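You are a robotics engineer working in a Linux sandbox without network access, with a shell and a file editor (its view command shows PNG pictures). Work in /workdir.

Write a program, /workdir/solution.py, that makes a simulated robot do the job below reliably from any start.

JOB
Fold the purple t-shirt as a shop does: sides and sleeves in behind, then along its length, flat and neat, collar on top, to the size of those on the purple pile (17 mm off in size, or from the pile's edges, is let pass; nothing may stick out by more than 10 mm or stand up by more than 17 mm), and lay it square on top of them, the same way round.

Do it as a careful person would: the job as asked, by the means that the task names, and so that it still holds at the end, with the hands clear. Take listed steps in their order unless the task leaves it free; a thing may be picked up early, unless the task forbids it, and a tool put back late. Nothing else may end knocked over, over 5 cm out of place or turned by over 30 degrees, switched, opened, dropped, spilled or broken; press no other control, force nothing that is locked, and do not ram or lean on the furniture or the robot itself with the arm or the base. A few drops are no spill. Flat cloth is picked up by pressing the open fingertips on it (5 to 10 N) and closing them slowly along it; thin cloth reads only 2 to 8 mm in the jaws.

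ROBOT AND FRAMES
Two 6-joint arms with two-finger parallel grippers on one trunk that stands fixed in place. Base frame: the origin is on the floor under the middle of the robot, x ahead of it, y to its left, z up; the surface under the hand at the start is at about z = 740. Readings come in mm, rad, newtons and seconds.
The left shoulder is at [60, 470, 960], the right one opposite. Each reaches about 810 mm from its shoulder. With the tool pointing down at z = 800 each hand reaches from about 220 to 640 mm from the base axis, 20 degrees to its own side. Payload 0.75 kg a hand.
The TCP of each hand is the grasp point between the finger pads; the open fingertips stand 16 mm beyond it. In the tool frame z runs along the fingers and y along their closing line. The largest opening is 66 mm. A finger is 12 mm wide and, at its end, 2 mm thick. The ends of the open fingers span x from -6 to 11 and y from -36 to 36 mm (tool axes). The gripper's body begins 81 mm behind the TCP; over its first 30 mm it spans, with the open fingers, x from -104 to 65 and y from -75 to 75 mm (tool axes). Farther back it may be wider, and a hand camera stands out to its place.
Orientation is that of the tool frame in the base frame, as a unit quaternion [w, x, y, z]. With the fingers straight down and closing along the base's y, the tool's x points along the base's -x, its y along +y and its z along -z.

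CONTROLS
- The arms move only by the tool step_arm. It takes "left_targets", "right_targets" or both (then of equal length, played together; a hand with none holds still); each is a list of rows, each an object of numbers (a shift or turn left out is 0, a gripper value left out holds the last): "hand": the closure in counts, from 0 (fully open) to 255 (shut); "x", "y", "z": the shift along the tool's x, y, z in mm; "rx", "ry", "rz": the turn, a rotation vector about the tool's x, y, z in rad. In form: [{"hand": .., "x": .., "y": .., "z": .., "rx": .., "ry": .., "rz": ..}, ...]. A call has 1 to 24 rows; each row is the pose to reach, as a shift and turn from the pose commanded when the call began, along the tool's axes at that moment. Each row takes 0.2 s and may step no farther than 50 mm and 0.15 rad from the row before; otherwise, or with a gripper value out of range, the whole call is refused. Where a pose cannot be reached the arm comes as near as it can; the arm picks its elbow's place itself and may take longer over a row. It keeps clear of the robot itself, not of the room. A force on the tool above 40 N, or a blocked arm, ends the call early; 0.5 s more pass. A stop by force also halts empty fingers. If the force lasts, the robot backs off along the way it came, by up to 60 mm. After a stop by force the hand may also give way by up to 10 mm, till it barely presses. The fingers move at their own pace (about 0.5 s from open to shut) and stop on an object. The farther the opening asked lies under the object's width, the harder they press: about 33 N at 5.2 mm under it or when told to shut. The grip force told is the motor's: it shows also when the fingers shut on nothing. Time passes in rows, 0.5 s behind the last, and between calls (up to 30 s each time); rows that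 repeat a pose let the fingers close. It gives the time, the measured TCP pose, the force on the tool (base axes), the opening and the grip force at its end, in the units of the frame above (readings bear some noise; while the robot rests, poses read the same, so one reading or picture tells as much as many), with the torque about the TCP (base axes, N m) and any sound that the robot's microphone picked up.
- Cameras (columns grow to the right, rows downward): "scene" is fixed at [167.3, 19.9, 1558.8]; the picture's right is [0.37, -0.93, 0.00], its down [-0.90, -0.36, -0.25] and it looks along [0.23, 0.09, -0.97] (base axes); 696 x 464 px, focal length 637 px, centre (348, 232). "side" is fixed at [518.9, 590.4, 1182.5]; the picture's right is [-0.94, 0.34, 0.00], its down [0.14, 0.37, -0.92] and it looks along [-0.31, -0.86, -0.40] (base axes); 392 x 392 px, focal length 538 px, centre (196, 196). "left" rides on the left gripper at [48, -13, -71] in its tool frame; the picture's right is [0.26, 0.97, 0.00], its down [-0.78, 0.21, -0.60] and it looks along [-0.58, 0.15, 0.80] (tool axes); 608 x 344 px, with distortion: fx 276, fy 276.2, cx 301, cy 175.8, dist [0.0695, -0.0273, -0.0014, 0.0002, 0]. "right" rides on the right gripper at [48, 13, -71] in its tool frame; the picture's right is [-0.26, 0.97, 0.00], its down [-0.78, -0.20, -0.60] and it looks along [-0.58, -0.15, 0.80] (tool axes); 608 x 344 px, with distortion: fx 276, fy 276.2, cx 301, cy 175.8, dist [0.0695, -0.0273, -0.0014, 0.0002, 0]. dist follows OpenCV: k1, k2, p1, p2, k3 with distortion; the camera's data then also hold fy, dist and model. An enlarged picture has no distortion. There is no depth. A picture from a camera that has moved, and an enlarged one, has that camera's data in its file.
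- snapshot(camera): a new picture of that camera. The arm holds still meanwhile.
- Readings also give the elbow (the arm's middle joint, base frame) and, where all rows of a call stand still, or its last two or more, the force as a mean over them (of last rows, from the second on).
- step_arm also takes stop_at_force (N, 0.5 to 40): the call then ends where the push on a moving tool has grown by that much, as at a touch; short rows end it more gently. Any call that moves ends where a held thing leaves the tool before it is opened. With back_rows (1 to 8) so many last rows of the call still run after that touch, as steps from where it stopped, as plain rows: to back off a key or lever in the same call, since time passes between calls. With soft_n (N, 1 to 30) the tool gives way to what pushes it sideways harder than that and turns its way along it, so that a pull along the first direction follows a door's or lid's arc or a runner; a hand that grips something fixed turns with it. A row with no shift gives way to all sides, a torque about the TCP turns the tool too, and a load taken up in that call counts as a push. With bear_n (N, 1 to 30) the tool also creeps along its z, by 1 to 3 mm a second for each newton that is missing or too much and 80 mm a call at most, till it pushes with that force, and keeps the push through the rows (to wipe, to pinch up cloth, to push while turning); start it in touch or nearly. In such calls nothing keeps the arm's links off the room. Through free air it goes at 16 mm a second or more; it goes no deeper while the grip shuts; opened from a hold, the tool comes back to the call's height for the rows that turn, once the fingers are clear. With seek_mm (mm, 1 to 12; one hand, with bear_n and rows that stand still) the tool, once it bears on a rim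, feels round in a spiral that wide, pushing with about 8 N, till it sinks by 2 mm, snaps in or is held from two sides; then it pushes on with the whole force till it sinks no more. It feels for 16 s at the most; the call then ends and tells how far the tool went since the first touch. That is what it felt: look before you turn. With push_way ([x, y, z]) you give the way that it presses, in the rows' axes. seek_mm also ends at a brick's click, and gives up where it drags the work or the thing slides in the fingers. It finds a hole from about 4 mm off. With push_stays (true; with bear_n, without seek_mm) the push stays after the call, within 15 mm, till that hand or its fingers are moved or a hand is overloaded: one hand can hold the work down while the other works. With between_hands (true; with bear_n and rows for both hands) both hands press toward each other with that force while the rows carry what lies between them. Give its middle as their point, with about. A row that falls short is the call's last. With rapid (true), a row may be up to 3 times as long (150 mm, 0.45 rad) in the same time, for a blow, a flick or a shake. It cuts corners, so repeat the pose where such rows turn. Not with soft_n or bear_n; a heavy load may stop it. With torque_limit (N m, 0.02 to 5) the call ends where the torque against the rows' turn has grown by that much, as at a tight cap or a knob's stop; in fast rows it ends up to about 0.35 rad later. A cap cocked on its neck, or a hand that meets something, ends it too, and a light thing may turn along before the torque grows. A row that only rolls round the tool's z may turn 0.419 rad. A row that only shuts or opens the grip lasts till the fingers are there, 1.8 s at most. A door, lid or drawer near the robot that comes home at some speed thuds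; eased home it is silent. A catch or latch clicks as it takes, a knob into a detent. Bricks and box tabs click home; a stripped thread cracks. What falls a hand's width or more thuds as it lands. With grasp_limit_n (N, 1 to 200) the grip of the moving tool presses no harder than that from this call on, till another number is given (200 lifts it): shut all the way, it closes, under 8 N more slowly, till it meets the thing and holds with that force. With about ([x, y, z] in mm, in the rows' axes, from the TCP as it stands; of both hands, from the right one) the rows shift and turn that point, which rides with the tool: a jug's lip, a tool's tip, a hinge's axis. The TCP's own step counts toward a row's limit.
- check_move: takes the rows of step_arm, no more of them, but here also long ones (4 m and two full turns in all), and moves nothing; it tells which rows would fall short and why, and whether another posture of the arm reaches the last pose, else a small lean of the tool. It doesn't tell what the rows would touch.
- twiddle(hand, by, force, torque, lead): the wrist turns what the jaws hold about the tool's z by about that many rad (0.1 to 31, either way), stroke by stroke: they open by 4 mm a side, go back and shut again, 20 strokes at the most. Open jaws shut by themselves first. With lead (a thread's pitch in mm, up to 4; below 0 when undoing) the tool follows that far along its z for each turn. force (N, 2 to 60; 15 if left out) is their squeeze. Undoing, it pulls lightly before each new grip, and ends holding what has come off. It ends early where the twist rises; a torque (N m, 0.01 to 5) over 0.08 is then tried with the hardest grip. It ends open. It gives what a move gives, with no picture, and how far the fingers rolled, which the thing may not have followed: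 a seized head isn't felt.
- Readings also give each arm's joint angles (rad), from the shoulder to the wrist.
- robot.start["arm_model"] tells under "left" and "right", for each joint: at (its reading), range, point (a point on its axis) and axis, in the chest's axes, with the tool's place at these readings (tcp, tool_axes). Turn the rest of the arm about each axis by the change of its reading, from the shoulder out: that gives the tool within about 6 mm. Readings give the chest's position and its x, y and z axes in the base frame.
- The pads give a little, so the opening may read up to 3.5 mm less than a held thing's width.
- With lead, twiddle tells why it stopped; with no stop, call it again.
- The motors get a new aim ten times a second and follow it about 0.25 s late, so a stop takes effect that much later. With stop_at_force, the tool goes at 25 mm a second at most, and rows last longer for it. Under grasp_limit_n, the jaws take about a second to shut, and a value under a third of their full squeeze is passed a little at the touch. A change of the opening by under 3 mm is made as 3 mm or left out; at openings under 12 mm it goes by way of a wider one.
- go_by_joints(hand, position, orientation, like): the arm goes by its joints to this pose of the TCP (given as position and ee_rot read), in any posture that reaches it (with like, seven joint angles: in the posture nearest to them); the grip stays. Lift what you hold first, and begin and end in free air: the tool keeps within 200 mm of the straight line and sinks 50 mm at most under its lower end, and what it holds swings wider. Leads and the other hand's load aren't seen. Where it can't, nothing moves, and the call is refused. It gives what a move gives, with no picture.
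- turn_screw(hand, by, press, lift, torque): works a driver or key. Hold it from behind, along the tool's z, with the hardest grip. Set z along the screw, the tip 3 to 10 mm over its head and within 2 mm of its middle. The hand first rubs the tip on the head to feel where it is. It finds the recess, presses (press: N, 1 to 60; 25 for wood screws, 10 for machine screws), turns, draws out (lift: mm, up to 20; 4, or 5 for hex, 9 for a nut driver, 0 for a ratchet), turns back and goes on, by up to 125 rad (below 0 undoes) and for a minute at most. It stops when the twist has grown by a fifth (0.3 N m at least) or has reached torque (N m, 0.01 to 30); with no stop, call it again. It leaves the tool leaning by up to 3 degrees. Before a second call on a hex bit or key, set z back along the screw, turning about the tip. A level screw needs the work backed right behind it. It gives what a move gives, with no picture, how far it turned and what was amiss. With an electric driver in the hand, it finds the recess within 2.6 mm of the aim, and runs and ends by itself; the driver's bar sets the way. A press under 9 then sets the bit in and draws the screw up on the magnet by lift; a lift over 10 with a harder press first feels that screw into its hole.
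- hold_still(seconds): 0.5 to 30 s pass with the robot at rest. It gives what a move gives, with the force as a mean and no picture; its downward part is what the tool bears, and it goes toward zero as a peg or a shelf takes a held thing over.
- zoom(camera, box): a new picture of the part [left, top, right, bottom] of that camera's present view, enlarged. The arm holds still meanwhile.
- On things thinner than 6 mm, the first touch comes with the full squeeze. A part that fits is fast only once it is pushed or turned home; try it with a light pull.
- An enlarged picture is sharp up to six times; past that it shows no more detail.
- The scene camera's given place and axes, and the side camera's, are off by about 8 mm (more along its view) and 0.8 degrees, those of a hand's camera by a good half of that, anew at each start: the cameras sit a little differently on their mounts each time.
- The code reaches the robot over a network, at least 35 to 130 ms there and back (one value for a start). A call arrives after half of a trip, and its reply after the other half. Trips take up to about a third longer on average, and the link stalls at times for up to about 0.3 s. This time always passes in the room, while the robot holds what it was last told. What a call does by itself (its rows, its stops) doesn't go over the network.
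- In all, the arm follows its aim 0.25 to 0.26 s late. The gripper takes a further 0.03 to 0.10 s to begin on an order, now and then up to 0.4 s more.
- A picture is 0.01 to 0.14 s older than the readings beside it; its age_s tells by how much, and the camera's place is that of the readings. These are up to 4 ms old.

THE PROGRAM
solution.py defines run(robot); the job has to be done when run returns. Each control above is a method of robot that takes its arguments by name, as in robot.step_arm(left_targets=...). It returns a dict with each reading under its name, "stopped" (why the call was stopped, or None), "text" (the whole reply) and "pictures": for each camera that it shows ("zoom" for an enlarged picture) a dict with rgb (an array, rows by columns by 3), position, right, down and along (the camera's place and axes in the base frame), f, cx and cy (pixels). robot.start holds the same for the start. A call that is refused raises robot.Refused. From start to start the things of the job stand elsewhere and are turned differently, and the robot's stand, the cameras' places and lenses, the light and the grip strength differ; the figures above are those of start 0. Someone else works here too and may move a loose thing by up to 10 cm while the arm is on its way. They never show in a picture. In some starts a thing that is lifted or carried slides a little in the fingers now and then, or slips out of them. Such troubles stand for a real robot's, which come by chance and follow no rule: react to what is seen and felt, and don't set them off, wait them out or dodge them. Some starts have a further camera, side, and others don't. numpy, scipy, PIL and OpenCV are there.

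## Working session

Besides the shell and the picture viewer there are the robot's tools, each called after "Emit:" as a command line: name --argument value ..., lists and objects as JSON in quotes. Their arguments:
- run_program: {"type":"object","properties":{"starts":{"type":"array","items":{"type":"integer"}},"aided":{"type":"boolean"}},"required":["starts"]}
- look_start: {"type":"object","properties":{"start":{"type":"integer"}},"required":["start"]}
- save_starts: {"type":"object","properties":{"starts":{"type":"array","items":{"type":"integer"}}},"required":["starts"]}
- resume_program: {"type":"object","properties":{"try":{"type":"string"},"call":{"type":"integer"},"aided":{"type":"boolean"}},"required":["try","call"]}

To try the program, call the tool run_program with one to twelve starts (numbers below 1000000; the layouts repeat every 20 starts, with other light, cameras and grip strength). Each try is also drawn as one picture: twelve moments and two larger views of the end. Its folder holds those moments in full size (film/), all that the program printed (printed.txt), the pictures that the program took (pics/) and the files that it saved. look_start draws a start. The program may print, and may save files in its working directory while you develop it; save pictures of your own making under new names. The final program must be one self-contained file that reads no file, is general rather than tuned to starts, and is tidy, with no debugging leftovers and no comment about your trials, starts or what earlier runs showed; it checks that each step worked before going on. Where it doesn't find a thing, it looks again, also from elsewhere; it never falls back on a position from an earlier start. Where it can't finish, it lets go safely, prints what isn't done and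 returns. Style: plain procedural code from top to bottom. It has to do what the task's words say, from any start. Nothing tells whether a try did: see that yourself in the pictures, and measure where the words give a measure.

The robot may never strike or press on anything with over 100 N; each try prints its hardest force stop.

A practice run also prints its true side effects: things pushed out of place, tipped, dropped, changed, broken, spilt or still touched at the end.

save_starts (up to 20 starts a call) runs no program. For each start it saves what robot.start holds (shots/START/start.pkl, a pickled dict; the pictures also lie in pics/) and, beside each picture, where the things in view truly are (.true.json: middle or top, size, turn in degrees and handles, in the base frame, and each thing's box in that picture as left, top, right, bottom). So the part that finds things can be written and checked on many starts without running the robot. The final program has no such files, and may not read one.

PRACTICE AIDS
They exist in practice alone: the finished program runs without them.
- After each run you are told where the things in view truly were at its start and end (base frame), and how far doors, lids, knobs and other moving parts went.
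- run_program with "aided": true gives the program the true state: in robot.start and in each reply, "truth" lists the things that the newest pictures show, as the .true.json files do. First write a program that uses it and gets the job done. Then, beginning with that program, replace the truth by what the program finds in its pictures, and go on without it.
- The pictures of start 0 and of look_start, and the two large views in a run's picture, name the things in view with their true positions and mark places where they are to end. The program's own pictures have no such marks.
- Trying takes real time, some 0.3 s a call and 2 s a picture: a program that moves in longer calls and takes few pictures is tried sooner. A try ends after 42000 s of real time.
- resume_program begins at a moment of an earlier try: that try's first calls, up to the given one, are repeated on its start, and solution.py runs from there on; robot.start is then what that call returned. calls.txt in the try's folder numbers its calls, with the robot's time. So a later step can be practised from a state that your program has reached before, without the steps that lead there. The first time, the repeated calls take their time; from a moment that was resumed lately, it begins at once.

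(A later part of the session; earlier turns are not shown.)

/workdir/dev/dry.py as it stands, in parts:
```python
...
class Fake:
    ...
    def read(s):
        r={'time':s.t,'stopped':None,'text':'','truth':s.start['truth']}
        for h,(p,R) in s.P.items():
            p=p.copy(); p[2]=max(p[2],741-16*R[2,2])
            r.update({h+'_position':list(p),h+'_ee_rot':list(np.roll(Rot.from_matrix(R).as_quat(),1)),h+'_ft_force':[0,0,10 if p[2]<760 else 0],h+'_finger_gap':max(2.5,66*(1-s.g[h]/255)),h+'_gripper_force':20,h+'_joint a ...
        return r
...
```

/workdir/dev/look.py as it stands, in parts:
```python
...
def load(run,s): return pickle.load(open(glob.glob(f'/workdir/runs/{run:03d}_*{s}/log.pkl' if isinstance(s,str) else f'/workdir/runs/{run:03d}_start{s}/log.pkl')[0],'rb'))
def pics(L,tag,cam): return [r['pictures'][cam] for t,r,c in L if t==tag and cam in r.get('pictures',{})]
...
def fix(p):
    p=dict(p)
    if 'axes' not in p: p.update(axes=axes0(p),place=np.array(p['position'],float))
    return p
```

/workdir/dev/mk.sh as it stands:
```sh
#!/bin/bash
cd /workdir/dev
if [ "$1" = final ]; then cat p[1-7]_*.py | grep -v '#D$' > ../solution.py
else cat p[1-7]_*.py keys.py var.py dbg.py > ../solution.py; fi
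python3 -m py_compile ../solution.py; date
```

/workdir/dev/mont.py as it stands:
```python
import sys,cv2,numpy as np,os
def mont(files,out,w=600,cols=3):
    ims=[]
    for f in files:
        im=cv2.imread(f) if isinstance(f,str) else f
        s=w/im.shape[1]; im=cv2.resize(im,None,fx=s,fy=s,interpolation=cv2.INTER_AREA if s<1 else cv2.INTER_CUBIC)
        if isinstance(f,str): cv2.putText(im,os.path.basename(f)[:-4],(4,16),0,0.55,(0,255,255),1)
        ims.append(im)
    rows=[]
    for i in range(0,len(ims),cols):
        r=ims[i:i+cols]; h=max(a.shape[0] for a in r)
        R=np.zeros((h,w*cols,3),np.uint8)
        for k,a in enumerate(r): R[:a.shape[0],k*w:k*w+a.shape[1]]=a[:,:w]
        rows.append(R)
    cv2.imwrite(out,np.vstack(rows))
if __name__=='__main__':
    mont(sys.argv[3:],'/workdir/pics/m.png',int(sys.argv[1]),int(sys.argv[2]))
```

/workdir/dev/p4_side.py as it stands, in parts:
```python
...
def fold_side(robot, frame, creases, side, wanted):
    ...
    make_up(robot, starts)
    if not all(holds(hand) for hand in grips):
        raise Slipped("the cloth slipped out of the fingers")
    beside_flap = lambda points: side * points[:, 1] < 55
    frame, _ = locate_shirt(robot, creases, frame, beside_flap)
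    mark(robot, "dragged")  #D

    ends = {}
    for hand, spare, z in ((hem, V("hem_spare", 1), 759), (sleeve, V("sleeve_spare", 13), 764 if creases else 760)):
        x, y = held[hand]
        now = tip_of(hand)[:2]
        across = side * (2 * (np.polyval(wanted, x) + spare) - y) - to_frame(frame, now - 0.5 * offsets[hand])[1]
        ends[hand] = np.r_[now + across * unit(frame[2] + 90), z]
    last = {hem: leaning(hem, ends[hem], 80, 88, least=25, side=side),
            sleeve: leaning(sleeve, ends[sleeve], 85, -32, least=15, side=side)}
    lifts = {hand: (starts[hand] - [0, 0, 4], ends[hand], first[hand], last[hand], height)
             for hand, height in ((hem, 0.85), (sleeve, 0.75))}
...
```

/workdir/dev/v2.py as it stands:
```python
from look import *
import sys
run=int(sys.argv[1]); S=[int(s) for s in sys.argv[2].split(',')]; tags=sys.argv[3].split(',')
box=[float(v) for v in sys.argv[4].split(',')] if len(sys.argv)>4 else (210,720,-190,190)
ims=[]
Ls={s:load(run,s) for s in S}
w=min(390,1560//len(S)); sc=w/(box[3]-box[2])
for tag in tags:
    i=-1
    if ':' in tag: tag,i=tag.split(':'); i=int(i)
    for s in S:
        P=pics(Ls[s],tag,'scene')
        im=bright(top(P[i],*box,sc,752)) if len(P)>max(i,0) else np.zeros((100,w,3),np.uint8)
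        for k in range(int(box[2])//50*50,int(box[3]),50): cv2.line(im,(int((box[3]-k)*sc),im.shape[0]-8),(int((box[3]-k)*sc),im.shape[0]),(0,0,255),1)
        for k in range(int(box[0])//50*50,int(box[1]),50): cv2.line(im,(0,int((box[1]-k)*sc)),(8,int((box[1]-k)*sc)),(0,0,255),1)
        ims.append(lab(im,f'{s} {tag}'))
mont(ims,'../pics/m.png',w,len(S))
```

```bash
cd /workdir/dev; sed -i 's/V("sleeve_spare", 13)/V("sleeve_spare", 14.5)/' p4_side.py; ./mk.sh; cat > /tmp/a.py <<'E'
import sys,os; sys.path.insert(0,'/workdir/dev'); os.chdir('/tmp')
from look import load,pics,fix
import numpy as np
g={}; exec(open('/workdir/solution.py').read(),g)
g['log']=lambda *a:print(*map(g['fmt'],a))
import time
for s in (0,3,16):
    L=load(14,s); t=time.time()
    p=fix(pics(L,'locate_shirt','scene')[0]); pts=g['edge_points'](p,744)
    fr=g['fit_shape'](pts,g['SHIRT'],g['search_shape'](p,g['SHIRT'],744,range(-40,41,4))); fr=g['calibrate_scene'](p,fr); print(fr,time.time()-t)
    p.update(g['SCENE']); pts=g['edge_points'](p,743); g['shirt_corners'](pts,fr,1); g['shirt_corners'](pts,fr,-1)
E
python3 /tmp/a.py
```

```text
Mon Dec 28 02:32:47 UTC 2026
scene [-6.2, -0.8, 0.4, -8.6, -13.2, 0.1]
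[209.13237172  23.05589684   0.47371716] 0.1726996898651123
corner [3.0, -2.9]
corner [0.6, -3.7]
corner [2.3, 2.2]
corner [0.7, 4.0]
scene [2.2, -1.0, -0.3, 6.4, -14.7, 0.2]
[ 1.98170997e+02  1.38425902e+01 -1.53674809e-01] 0.14896774291992188
corner [1.8, -2.1]
corner [1.3, -3.6]
corner [2.4, 1.7]
corner [0.6, 3.0]
scene [9.8, -0.8, 0.6, -2.9, -13.9, 0.3]
[197.89244257  13.84025569   0.33188086] 0.14920639991760254
corner [2.7, -2.8]
corner [1.0, -4.2]
corner [2.5, 2.1]
corner [1.4, 3.5]
```

Emit:
run_program --starts '[0,1,3,6,7,9,10,16]' --aided true

```text
start 0: the program ran to its end; ended at 152 s after 168 calls; force stops 2, the hardest at 40 N; side effects: none; picture: runs/015_start0/film.png
truly, at the start (base frame, mm): purple t-shirt middle [431.0, 20.0, 742.0], its own corners (two of the hem, then the upper outer ends) [[200.0, -147.0, 742.0], [200.0, 186.0, 742.0], [546.0, 272.0, 743.0], [546.0, -232.0, 743.0]], the middle of its top edge [634.0, 20.0, 742.0], 100% lying open; folded purple t-shirt middle [380.0, 494.0, 771.0], turned -59.0 degrees; folded purple t-shirt middle [392.0, 489.0, 750.0], turned -62.0 degrees
truly, at the end (base frame, mm): purple t-shirt middle [372.0, 494.0, 801.0], its own corners (two of the hem, then the upper outer ends) [[467.0, 539.0, 783.0], [481.0, 512.0, 800.0], [361.0, 546.0, 807.0], [387.0, 541.0, 794.0]], the middle of its top edge [426.0, 557.0, 801.0], 22% lying open; folded purple t-shirt middle [381.0, 494.0, 771.0], turned -59.0 degrees; folded purple t-shirt middle [392.0, 489.0, 750.0], turned -62.0 degrees; confetti tube middle [570.0, -474.0, 845.0], turned -95.0 degrees
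SHORT 22.9 ['fold_side', 'pinch']
STOP 78.3 ['scoop', 'advance'] stopped in row 3 (right hand): the force on the tool passed its limit 
STOP 143.8 ['_run_code', 'nudge'] stopped in row 3 (left hand): the force on the tool passed its limit a

start 1: the program ran to its end; ended at 78 s after 81 calls; force stops 5, the hardest at 42 N; side effects: none; picture: runs/015_start1/film.png
truly, at the start (base frame, mm): purple t-shirt middle [431.0, 20.0, 742.0], its own corners (two of the hem, then the upper outer ends) [[200.0, -147.0, 742.0], [200.0, 186.0, 742.0], [546.0, 272.0, 743.0], [546.0, -232.0, 743.0]], the middle of its top edge [634.0, 20.0, 742.0], 100% lying open; folded purple t-shirt middle [449.0, 488.0, 771.0], turned -88.0 degrees; folded purple t-shirt middle [460.0, 482.0, 750.0], turned -90.0 degrees
truly, at the end (base frame, mm): purple t-shirt middle [454.0, 18.0, 747.0], its own corners (two of the hem, then the upper outer ends) [[236.0, -25.0, 750.0], [256.0, 39.0, 759.0], [574.0, -23.0, 757.0], [561.0, 48.0, 751.0]], the middle of its top edge [653.0, 24.0, 742.0], 55% lying open; folded purple t-shirt middle [460.0, 482.0, 750.0], turned -90.0 degrees; folded purple t-shirt middle [449.0, 488.0, 771.0], turned -88.0 degrees
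SHORT 22.5 ['fold_side', 'pinch']
SHORT 27.4 ['fold_side', 'make_up']
SHORT 51.4 ['fold_side', 'pinch']
STOP 71.2 ['fold_length', 'scoop'] stopped in row 14 (right hand): the force on the tool passed its limit
STOP 72.3 ['fold_length', 'scoop'] stopped in row 1 (right hand): the force on the tool passed its limit 
STOP 74.3 ['scoop', 'advance'] stopped in row 3 (right hand): the force on the tool passed its limit 
STOP 76.0 ['scoop', 'advance'] stopped in row 5 (right hand): the force on the tool passed its limit 
STOP 77.9 ['scoop', 'advance'] stopped in row 5 (right hand): the force on the tool passed its limit 
FAILED an arm was stopped: stopped in row 5 (right hand): the force on the tool passed its limit at 40 N (the readings are from after the stop); the commanded pose is now the measured one

start 3: the program ran to its end; ended at 69 s after 66 calls; force stops 3, the hardest at 40 N; side effects: none; picture: runs/015_start3/film.png
truly, at the start (base frame, mm): purple t-shirt middle [431.0, 20.0, 742.0], its own corners (two of the hem, then the upper outer ends) [[200.0, -147.0, 742.0], [200.0, 186.0, 742.0], [546.0, 272.0, 743.0], [546.0, -232.0, 743.0]], the middle of its top edge [634.0, 20.0, 742.0], 100% lying open; folded purple t-shirt middle [357.0, 418.0, 771.0], turned -108.0 degrees; confetti tube middle [570.0, -474.0, 845.0], turned -95.0 degrees; folded purple t-shirt middle [363.0, 409.0, 750.0], turned -111.0 degrees
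truly, at the end (base frame, mm): purple t-shirt middle [453.0, 18.0, 747.0], its own corners (two of the hem, then the upper outer ends) [[232.0, -24.0, 756.0], [235.0, 35.0, 759.0], [560.0, -41.0, 761.0], [552.0, 70.0, 758.0]], the middle of its top edge [654.0, 26.0, 742.0], 52% lying open; folded purple t-shirt middle [363.0, 409.0, 750.0], turned -111.0 degrees; folded purple t-shirt middle [357.0, 418.0, 771.0], turned -108.0 degrees
STOP 66.5 ['fold_length', 'scoop'] stopped in row 14 (left hand): the force on the tool passed its limit 
STOP 67.8 ['fold_length', 'scoop'] stopped in row 2 (left hand): the force on the tool passed its limit a
STOP 68.9 ['fold_length', 'scoop'] stopped in row 1 (left hand): the force on the tool passed its limit a
FAILED an arm was stopped: stopped in row 1 (left hand): the force on the tool passed its limit at 40 N (the readings are from after the stop); the commanded pose is now the measured one

start 6: the program ran to its end; ended at 150 s after 163 calls; force stops 1, the hardest at 40 N; side effects: none; picture: runs/015_start6/film.png
truly, at the start (base frame, mm): purple t-shirt middle [431.0, 20.0, 742.0], its own corners (two of the hem, then the upper outer ends) [[200.0, -147.0, 742.0], [200.0, 186.0, 742.0], [546.0, 272.0, 743.0], [546.0, -232.0, 743.0]], the middle of its top edge [634.0, 20.0, 742.0], 100% lying open; folded purple t-shirt middle [321.0, 401.0, 771.0], turned -94.0 degrees; folded purple t-shirt middle [331.0, 388.0, 750.0], turned -97.0 degrees; confetti tube middle [570.0, -474.0, 845.0], turned -95.0 degrees
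truly, at the end (base frame, mm): purple t-shirt middle [327.0, 397.0, 799.0], its own corners (two of the hem, then the upper outer ends) [[439.0, 495.0, 777.0], [386.0, 304.0, 795.0], [356.0, 434.0, 812.0], [336.0, 414.0, 797.0]], the middle of its top edge [406.0, 400.0, 791.0], 22% lying open; folded purple t-shirt middle [321.0, 400.0, 771.0], turned -94.0 degrees; folded purple t-shirt middle [331.0, 388.0, 750.0], turned -97.0 degrees; confetti tube middle [570.0, -474.0, 845.0], turned -95.0 degrees; confetti tube middle [575.0, -557.0, 845.0], turned -88.0 degrees
SHORT 23.6 ['fold_side', 'pinch']
SHORT 27.4 ['_run_code', 'fold_side']
SHORT 28.2 ['fold_side', 'make_up']
SHORT 58.1 ['_run_code', 'fold_side']
SHORT 58.9 ['fold_side', 'make_up']
STOP 74.7 ['scoop', 'advance'] stopped in row 4 (left hand): the force on the tool passed its limit a

start 7: the program ran to its end; ended at 71 s after 78 calls; force stops 3, the hardest at 42 N; side effects: none; picture: runs/015_start7/film.png
truly, at the start (base frame, mm): purple t-shirt middle [431.0, 20.0, 742.0], its own corners (two of the hem, then the upper outer ends) [[200.0, -147.0, 742.0], [200.0, 186.0, 742.0], [546.0, 272.0, 743.0], [546.0, -232.0, 743.0]], the middle of its top edge [634.0, 20.0, 742.0], 100% lying open; confetti tube middle [570.0, -474.0, 845.0], turned -95.0 degrees; folded purple t-shirt middle [378.0, 486.0, 771.0], turned -71.0 degrees
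truly, at the end (base frame, mm): purple t-shirt middle [450.0, 18.0, 747.0], its own corners (two of the hem, then the upper outer ends) [[227.0, -20.0, 756.0], [235.0, 48.0, 759.0], [564.0, -31.0, 763.0], [556.0, 62.0, 756.0]], the middle of its top edge [651.0, 18.0, 742.0], 54% lying open; folded purple t-shirt middle [378.0, 486.0, 771.0], turned -71.0 degrees; folded purple t-shirt middle [391.0, 485.0, 750.0], turned -73.0 degrees
STOP 69.0 ['scoop', 'advance'] stopped in row 3 (right hand): the force on the tool passed its limit 
STOP 70.1 ['scoop', 'advance'] stopped in row 3 (left hand): the force on the tool passed its limit a
STOP 71.3 ['scoop', 'advance'] stopped in row 3 (left hand): the force on the tool passed its limit a
FAILED an arm was stopped: stopped in row 3 (left hand): the force on the tool passed its limit at 42 N (the readings are from after the stop); the commanded pose is now the measured one

start 9: the program ran to its end; ended at 155 s after 142 calls; force stops 3, the hardest at 40 N; side effects: none; picture: runs/015_start9/film.png
truly, at the start (base frame, mm): purple t-shirt middle [431.0, 20.0, 742.0], its own corners (two of the hem, then the upper outer ends) [[200.0, -147.0, 742.0], [200.0, 186.0, 742.0], [546.0, 272.0, 743.0], [546.0, -232.0, 743.0]], the middle of its top edge [634.0, 20.0, 742.0], 100% lying open; folded purple t-shirt middle [361.0, 522.0, 771.0], turned -75.0 degrees; folded purple t-shirt middle [374.0, 524.0, 750.0], turned -77.0 degrees; confetti tube middle [570.0, -474.0, 845.0], turned -95.0 degrees
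truly, at the end (base frame, mm): purple t-shirt middle [367.0, 512.0, 799.0], its own corners (two of the hem, then the upper outer ends) [[408.0, 611.0, 783.0], [459.0, 505.0, 785.0], [387.0, 562.0, 820.0], [399.0, 523.0, 794.0]], the middle of its top edge [453.0, 551.0, 799.0], 24% lying open; folded purple t-shirt middle [361.0, 522.0, 771.0], turned -75.0 degrees; folded purple t-shirt middle [374.0, 524.0, 750.0], turned -77.0 degrees; confetti tube middle [570.0, -474.0, 845.0], turned -95.0 degrees; confetti tube middle [575.0, -557.0, 845.0], turned -88.0 degrees
SHORT 23.5 ['fold_side', 'pinch']
SHORT 28.2 ['fold_side', 'make_up']
SHORT 53.5 ['fold_side', 'pinch']
SHORT 58.2 ['fold_side', 'make_up']
STOP 72.8 ['fold_length', 'scoop'] stopped in row 14 (left hand): the force on the tool passed its limit 
STOP 75.5 ['scoop', 'advance'] stopped in row 3 (left hand): the force on the tool passed its limit a
STOP 78.0 ['scoop', 'advance'] stopped in row 4 (left hand): the force on the tool passed its limit a

start 10: the program ran to its end; ended at 73 s after 69 calls; force stops 3, the hardest at 52 N; side effects: none; picture: runs/015_start10/film.png
truly, at the start (base frame, mm): purple t-shirt middle [431.0, 20.0, 742.0], its own corners (two of the hem, then the upper outer ends) [[200.0, -147.0, 742.0], [200.0, 186.0, 742.0], [546.0, 272.0, 743.0], [546.0, -232.0, 743.0]], the middle of its top edge [634.0, 20.0, 742.0], 100% lying open; folded purple t-shirt middle [385.0, 513.0, 771.0], turned -82.0 degrees; folded purple t-shirt middle [399.0, 512.0, 750.0], turned -85.0 degrees; bubble tub middle [568.0, -467.0, 1172.0], turned -89.0 degrees
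truly, at the end (base frame, mm): purple t-shirt middle [457.0, 25.0, 746.0], its own corners (two of the hem, then the upper outer ends) [[237.0, -14.0, 755.0], [240.0, 49.0, 754.0], [563.0, -17.0, 763.0], [560.0, 66.0, 756.0]], the middle of its top edge [658.0, 27.0, 742.0], 56% lying open; folded purple t-shirt middle [399.0, 512.0, 750.0], turned -85.0 degrees; folded purple t-shirt middle [385.0, 513.0, 771.0], turned -82.0 degrees
STOP 70.7 ['scoop', 'advance'] stopped in row 2 (left hand): the force on the tool passed its limit a
STOP 72.0 ['scoop', 'advance'] stopped in row 4 (left hand): the force on the tool passed its limit a
STOP 73.3 ['scoop', 'advance'] stopped in row 4 (left hand): the force on the tool passed its limit a
FAILED an arm was stopped: stopped in row 4 (left hand): the force on the tool passed its limit at 52 N (the readings are from after the stop); the commanded pose is now the measured one

start 16: the program ran to its end; ended at 76 s after 77 calls; force stops 3, the hardest at 45 N; side effects: none; picture: runs/015_start16/film.png
truly, at the start (base frame, mm): purple t-shirt middle [431.0, 20.0, 742.0], its own corners (two of the hem, then the upper outer ends) [[200.0, -147.0, 742.0], [200.0, 186.0, 742.0], [546.0, 272.0, 743.0], [546.0, -232.0, 743.0]], the middle of its top edge [634.0, 20.0, 742.0], 100% lying open; folded purple t-shirt middle [376.0, 406.0, 771.0], turned -72.0 degrees; folded purple t-shirt middle [389.0, 406.0, 750.0], turned -75.0 degrees
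truly, at the end (base frame, mm): purple t-shirt middle [450.0, 18.0, 747.0], its own corners (two of the hem, then the upper outer ends) [[231.0, -6.0, 750.0], [241.0, 46.0, 753.0], [559.0, -29.0, 766.0], [564.0, 64.0, 752.0]], the middle of its top edge [650.0, 16.0, 742.0], 54% lying open; folded purple t-shirt middle [376.0, 406.0, 771.0], turned -72.0 degrees; folded purple t-shirt middle [389.0, 406.0, 750.0], turned -75.0 degrees
STOP 73.3 ['scoop', 'advance'] stopped in row 4 (left hand): the force on the tool passed its limit a
STOP 74.7 ['scoop', 'advance'] stopped in row 4 (left hand): the force on the tool passed its limit a
STOP 76.2 ['scoop', 'advance'] stopped in row 4 (left hand): the force on the tool passed its limit a
FAILED an arm was stopped: stopped in row 4 (left hand): the force on the tool passed its limit at 45 N (the readings are from after the stop); the commanded pose is now the measured one
```

```bash
cd /workdir/dev; for s in 0 1 3 6 7 9 10 16; do echo "== $s"; grep -E '^(folded|strip|packet|edge|held|#(side|hem_laid|packet|after|nudged))' ../runs/015_start$s/out.txt | cut -c1-170; done; python3 v2.py 15 0,1,3,6,7,9,10,16 side:0,slid,side:1,packet 200,720,-230,250; grep -h SHORT ../runs/015_start[169]/out.txt | cut -c1-400
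```

```text
== 0
#side own [[242.0, -77.0], [230.0, 133.0], [576.0, 213.0], [572.0, -7.0]] neck [659.0, -40.0, 742.0] top 764.0 c [459.0, -9.0, 744.0]
folded [96.0, 95.9, 95.7] [89.5, 91.5, 93.5]
#side own [[231.0, -15.0], [244.0, 40.0], [566.0, -15.0], [560.0, 52.0]] neck [650.0, 21.0, 742.0] top 764.0 c [450.0, 19.0, 747.0]
folded [88.5, 94.4, 100.2] [83.0, 87.1, 91.3]
strip [223.3, 13.1, 0.6] [184.6, 189.8, 194.9] 1.9 440.7
edge left [3.8, 9.6]
edge right [-9.9, 0.0]
held left 23.4 62.1 [-9.6, 3.7] [637.0, 83.1, 776.0]
held right 27.2 -63.4 [-0.1, 9.9] [634.5, -43.3, 776.0]
#hem_laid own [[681.0, -58.0], [653.0, 61.0], [565.0, -16.0], [560.0, 52.0]] neck [649.0, 21.0, 742.0] top 797.0 c [557.0, 17.0, 755.0]
#packet own [[680.0, -59.0], [654.0, 61.0], [562.0, -17.0], [560.0, 52.0]] neck [649.0, 21.0, 742.0] top 785.0 c [557.0, 17.0, 753.0]
packet [223.3, 17.3, -0.2] 247.3 193.5 [188.2, 202.1]
edge left [3.3, 0.0]
held [8.3, 57.8] [193.5, 196.2]
#after own [[466.0, 538.0], [477.0, 515.0], [355.0, 542.0], [384.0, 541.0]] neck [424.0, 557.0, 802.0] top 838.0 c [368.0, 493.0, 803.0]
#nudged own [[467.0, 539.0], [481.0, 512.0], [361.0, 546.0], [387.0, 541.0]] neck [426.0, 557.0, 801.0] top 835.0 c [372.0, 494.0, 801.0]
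== 1
#side own [[240.0, -80.0], [227.0, 128.0], [572.0, 211.0], [568.0, -16.0]] neck [657.0, -42.0, 742.0] top 768.0 c [456.0, -13.0, 744.0]
folded [87.5, 95.7, 103.8] [89.5, 91.5, 93.5]
#side own [[236.0, -25.0], [256.0, 39.0], [574.0, -23.0], [561.0, 48.0]] neck [653.0, 24.0, 742.0] top 768.0 c [454.0, 18.0, 747.0]
folded [88.9, 92.3, 95.7] [91.5, 87.3, 83.2]
strip [225.0, 12.8, 0.8] [177.0, 187.6, 198.3] 1.8 441.0
edge left [-3.5, -6.9]
edge right [-2.7, 0.0]
== 3
#side own [[232.0, -81.0], [221.0, 128.0], [562.0, 219.0], [552.0, 23.0]] neck [653.0, -33.0, 742.0] top 772.0 c [451.0, -5.0, 744.0]
folded [96.9, 91.7, 86.5] [89.5, 91.5, 93.5]
#side own [[232.0, -24.0], [235.0, 35.0], [560.0, -41.0], [552.0, 70.0]] neck [654.0, 26.0, 742.0] top 768.0 c [453.0, 18.0, 747.0]
folded [84.4, 84.4, 84.5] [82.1, 91.3, 100.5]
strip [220.3, 9.0, 2.1] [180.3, 175.7, 171.0] 4.1 443.3
== 6
#side own [[248.0, -58.0], [227.0, 134.0], [573.0, 220.0], [567.0, -4.0]] neck [656.0, -34.0, 742.0] top 773.0 c [456.0, -1.0, 745.0]
folded [68.4, 86.6, 104.9] [89.5, 91.5, 93.5]
#side own [[246.0, -21.0], [276.0, 77.0], [581.0, -12.0], [561.0, 50.0]] neck [652.0, 23.0, 742.0] top 771.0 c [456.0, 17.0, 747.0]
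folded [95.1, 97.0, 98.8] [110.6, 96.4, 82.2]
strip [227.5, 5.8, 2.3] [164.7, 183.8, 202.8] 7.6 439.4
edge left [-0.3, 2.7]
edge right [-3.1, 5.4]
held left 21.4 62.5 [-2.7, -0.4] [639.6, 86.4, 776.0]
held right 15.1 -53.8 [5.3, 3.3] [650.6, -31.7, 776.0]
#hem_laid own [[670.0, -27.0], [635.0, 101.0], [590.0, -17.0], [562.0, 51.0]] neck [652.0, 23.0, 742.0] top 797.0 c [555.0, 21.0, 755.0]
#packet own [[670.0, -26.0], [628.0, 108.0], [589.0, -17.0], [562.0, 51.0]] neck [652.0, 23.0, 742.0] top 788.0 c [553.0, 21.0, 754.0]
packet [227.6, 2.4, 3.2] 240.3 199.0 [183.3, 208.5]
edge left [-1.4, 0.0]
held [10.6, 72.7] [199.0, 197.3]
#after own [[438.0, 497.0], [385.0, 308.0], [354.0, 439.0], [334.0, 419.0]] neck [406.0, 403.0, 790.0] top 835.0 c [327.0, 400.0, 802.0]
#nudged own [[439.0, 495.0], [386.0, 304.0], [356.0, 434.0], [336.0, 414.0]] neck [406.0, 400.0, 791.0] top 827.0 c [327.0, 397.0, 799.0]
== 7
#side own [[233.0, -70.0], [224.0, 131.0], [569.0, 219.0], [562.0, 11.0]] neck [657.0, -33.0, 742.0] top 762.0 c [456.0, -4.0, 744.0]
folded [91.9, 92.8, 93.7] [89.5, 91.5, 93.5]
#side own [[227.0, -20.0], [235.0, 48.0], [564.0, -31.0], [556.0, 62.0]] neck [651.0, 18.0, 742.0] top 765.0 c [450.0, 18.0, 747.0]
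folded [91.9, 94.0, 96.0] [87.1, 90.2, 93.3]
strip [221.0, 16.9, 0.4] [183.1, 186.3, 189.6] 1.1 439.8
edge left [-6.4, -14.2]
edge right [-2.5, 9.9]
== 9
#side own [[244.0, -78.0], [225.0, 129.0], [569.0, 219.0], [563.0, -1.0]] neck [658.0, -33.0, 742.0] top 768.0 c [456.0, -4.0, 745.0]
folded [86.7, 92.4, 98.1] [89.5, 91.5, 93.5]
#side own [[238.0, -37.0], [255.0, 37.0], [578.0, -12.0], [557.0, 51.0]] neck [653.0, 29.0, 742.0] top 768.0 c [454.0, 22.0, 747.0]
folded [92.8, 96.8, 100.8] [92.3, 90.6, 88.9]
strip [226.4, 8.3, 3.1] [179.8, 189.0, 198.1] 1.6 441.5
edge left [-5.7, -7.8]
edge right [5.4, 0.0]
held left 24.7 55.5 [8.1, -5.3] [636.5, 85.5, 776.0]
held right 33.0 -58.7 [0.3, -5.4] [634.6, -33.1, 776.0]
#hem_laid own [[656.0, -25.0], [637.0, 81.0], [579.0, -13.0], [557.0, 51.0]] neck [653.0, 29.0, 742.0] top 795.0 c [548.0, 28.0, 754.0]
#packet own [[656.0, -27.0], [637.0, 82.0], [579.0, -13.0], [557.0, 51.0]] neck [653.0, 28.0, 742.0] top 790.0 c [548.0, 29.0, 753.0]
packet [226.4, 7.6, 3.1] 228.2 213.3 [202.9, 194.3]
edge left [0.3, 0.0]
held [6.4, 69.3] [213.3, 198.4]
#after own [[407.0, 610.0], [460.0, 504.0], [388.0, 562.0], [395.0, 521.0]] neck [455.0, 550.0, 801.0] top 838.0 c [368.0, 511.0, 802.0]
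#nudged own [[408.0, 611.0], [459.0, 505.0], [387.0, 562.0], [399.0, 523.0]] neck [453.0, 551.0, 799.0] top 834.0 c [367.0, 512.0, 799.0]
== 10
#side own [[234.0, -68.0], [221.0, 132.0], [565.0, 223.0], [556.0, 15.0]] neck [655.0, -29.0, 742.0] top 763.0 c [453.0, -1.0, 744.0]
folded [92.9, 91.2, 89.5] [89.5, 91.5, 93.5]
#side own [[237.0, -14.0], [240.0, 49.0], [563.0, -17.0], [560.0, 66.0]] neck [658.0, 27.0, 742.0] top 765.0 c [457.0, 25.0, 746.0]
folded [93.6, 97.6, 101.6] [86.1, 91.8, 97.6]
strip [227.2, 18.2, 1.5] [186.0, 188.4, 190.8] 1.4 440.4
edge left [-13.1, 0.0]
edge right [-8.7, -4.1]
== 16
#side own [[239.0, -60.0], [230.0, 134.0], [578.0, 214.0], [572.0, 7.0]] neck [660.0, -41.0, 742.0] top 760.0 c [459.0, -6.0, 744.0]
folded [90.7, 92.3, 94.0] [89.5, 91.5, 93.5]
#side own [[231.0, -6.0], [241.0, 46.0], [559.0, -29.0], [564.0, 64.0]] neck [650.0, 16.0, 742.0] top 766.0 c [450.0, 18.0, 747.0]
folded [92.7, 93.7, 94.7] [88.3, 90.7, 93.0]
strip [220.0, 23.0, -1.0] [183.4, 185.7, 188.0] 4.0 442.3
edge left [-11.3, 4.2]
edge right [-0.7, 0.0]
  t=22.5 fold_side>pinch | l [243.7, -63.2, 740.3] e=[10.6, 0.1, 11.6] F=[-1, 7, 12] g=35.4 | r [568.5, -155.9, 741.2] e=[2.7, 7.1, 13.9] F=[-5, -1, 12] g=26.0 SHORT ["row 3 (row 3: the arm would meet the robot's body; short by 5.0 mm and 0.0 rad)"]
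  t=27.4 fold_side>make_up | l [253.8, -172.9, 742.7] e=[15.0, -0.0, -7.3] F=[-2, 9, 10] g=1.8 | r [569.1, -277.9, 744.4] e=[1.2, 20.8, -5.6] F=[13, 11, 12] g=1.8 SHORT ["row 2 (row 2: the arm would meet the robot's body; short by 6.0 mm and 0.0 rad)"]
  t=51.4 fold_side>pinch | l [541.7, 175.6, 742.3] e=[4.2, -7.0, 13.6] F=[1, -1, 6] g=25.5 | r [234.9, 55.4, 740.2] e=[2.0, -19.8, 11.5] F=[-5, -13, 10] g=35.1 SHORT ["row 2 (row 2: the arm would meet the robot's body; short by 6.0 mm and 0.0 rad)", "row 1 (row 1: the arm would meet the robot's body; short by 5.0 mm and 0.0 rad)"]
  t=23.6 fold_side>pinch | l [241.8, -73.8, 743.0] e=[8.3, -0.3, 14.6] F=[-3, 12, 15] g=35.4 | r [567.9, -154.5, 741.4] e=[4.6, 4.4, 14.2] F=[-5, -3, 12] g=26.1 SHORT ["row 3 (row 3: the arm would meet the robot's body; short by 3.0 mm and 0.0 rad)"]
  t=27.4 _run_code>fold_side | l [252.1, -174.8, 746.8] e=[7.5, 1.4, -3.2] F=[-2, 9, 11] g=2.4 | r [571.4, -260.9, 744.9] e=[4.0, 17.4, -5.1] F=[11, 10, 10] g=2.1 SHORT ["row 7 (row 7: the arm would meet the robot's body; short by 4.0 mm and 0.035 rad)"]
  t=28.2 fold_side>make_up | l [252.1, -175.1, 746.8] e=[14.9, 2.5, -3.2] F=[-4, 17, 10] g=2.4 | r [567.9, -268.5, 744.9] e=[4.6, 27.2, -5.1] F=[16, 12, 10] g=2.1 SHORT ["row 1 (row 1: the arm would meet the robot's body; short by 3.0 mm and 0.0 rad)"]
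  t=58.1 _run_code>fold_side | l [572.7, 251.9, 743.4] e=[8.5, -14.1, -6.6] F=[12, -9, 0] g=1.2 | r [257.7, 162.1, 742.9] e=[15.8, -3.6, -7.1] F=[7, 13, 8] g=3.0 SHORT ["row 1 (row 1: the arm would meet the robot's body; short by 3.0 mm and 0.0 rad)", "row 7 (row 7: the arm would meet the robot's body; short by 6.0 mm and 0.052 rad)"]
  t=58.9 fold_side>make_up | l [568.3, 261.4, 743.2] e=[12.6, -18.6, -6.8] F=[18, -12, 0] g=1.2 | r [257.7, 162.1, 742.9] e=[31.6, -7.2, -7.1] F=[6, 14, 8] g=3.0 SHORT ["row 1 (row 1: the arm would meet the robot's body; short by 3.0 mm and 0.0 rad)", "row 1 (row 1: the arm would meet the robot's body; short by 8.0 mm and 0.0 rad)"]
  t=23.5 fold_side>pinch | l [242.2, -72.7, 740.5] e=[8.0, 1.3, 12.2] F=[-6, 17, 12] g=35.5 | r [571.7, -154.6, 743.6] e=[4.9, 8.8, 16.4] F=[3, 2, 13] g=25.8 SHORT ["row 3 (row 3: the arm would meet the robot's body; short by 4.0 mm and 0.0 rad)"]
  t=28.2 fold_side>make_up | l [253.6, -178.9, 744.5] e=[18.1, -5.9, -5.5] F=[-3, 10, 10] g=2.4 | r [568.4, -270.3, 742.8] e=[2.8, 27.3, -7.2] F=[14, 12, 9] g=2.2 SHORT ["row 1 (row 1: the arm would meet the robot's body; short by 5.0 mm and 0.0 rad)"]
  t=53.5 fold_side>pinch | l [548.1, 179.2, 742.2] e=[11.4, -9.2, 13.4] F=[10, -7, 10] g=25.5 | r [239.0, 73.7, 740.1] e=[10.9, -5.1, 11.9] F=[-6, -19, 10] g=35.2 SHORT ["row 1 (row 1: the arm would meet the robot's body; short by 5.0 mm and 0.0 rad)", "row 1 (row 1: the arm would meet the robot's body; short by 5.0 mm and 0.0 rad)"]
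  t=58.2 fold_side>make_up | l [563.3, 264.0, 740.7] e=[4.2, -14.4, -9.3] F=[15, -11, 5] g=1.0 | r [247.8, 162.5, 744.4] e=[13.4, -5.0, -5.6] F=[4, 10, 6] g=3.4 SHORT ["row 1 (row 1: the arm would meet the robot's body; short by 5.0 mm and 0.0 rad)", "row 1 (row 1: the arm would meet the robot's body; short by 7.0 mm and 0.0 rad)"]
```

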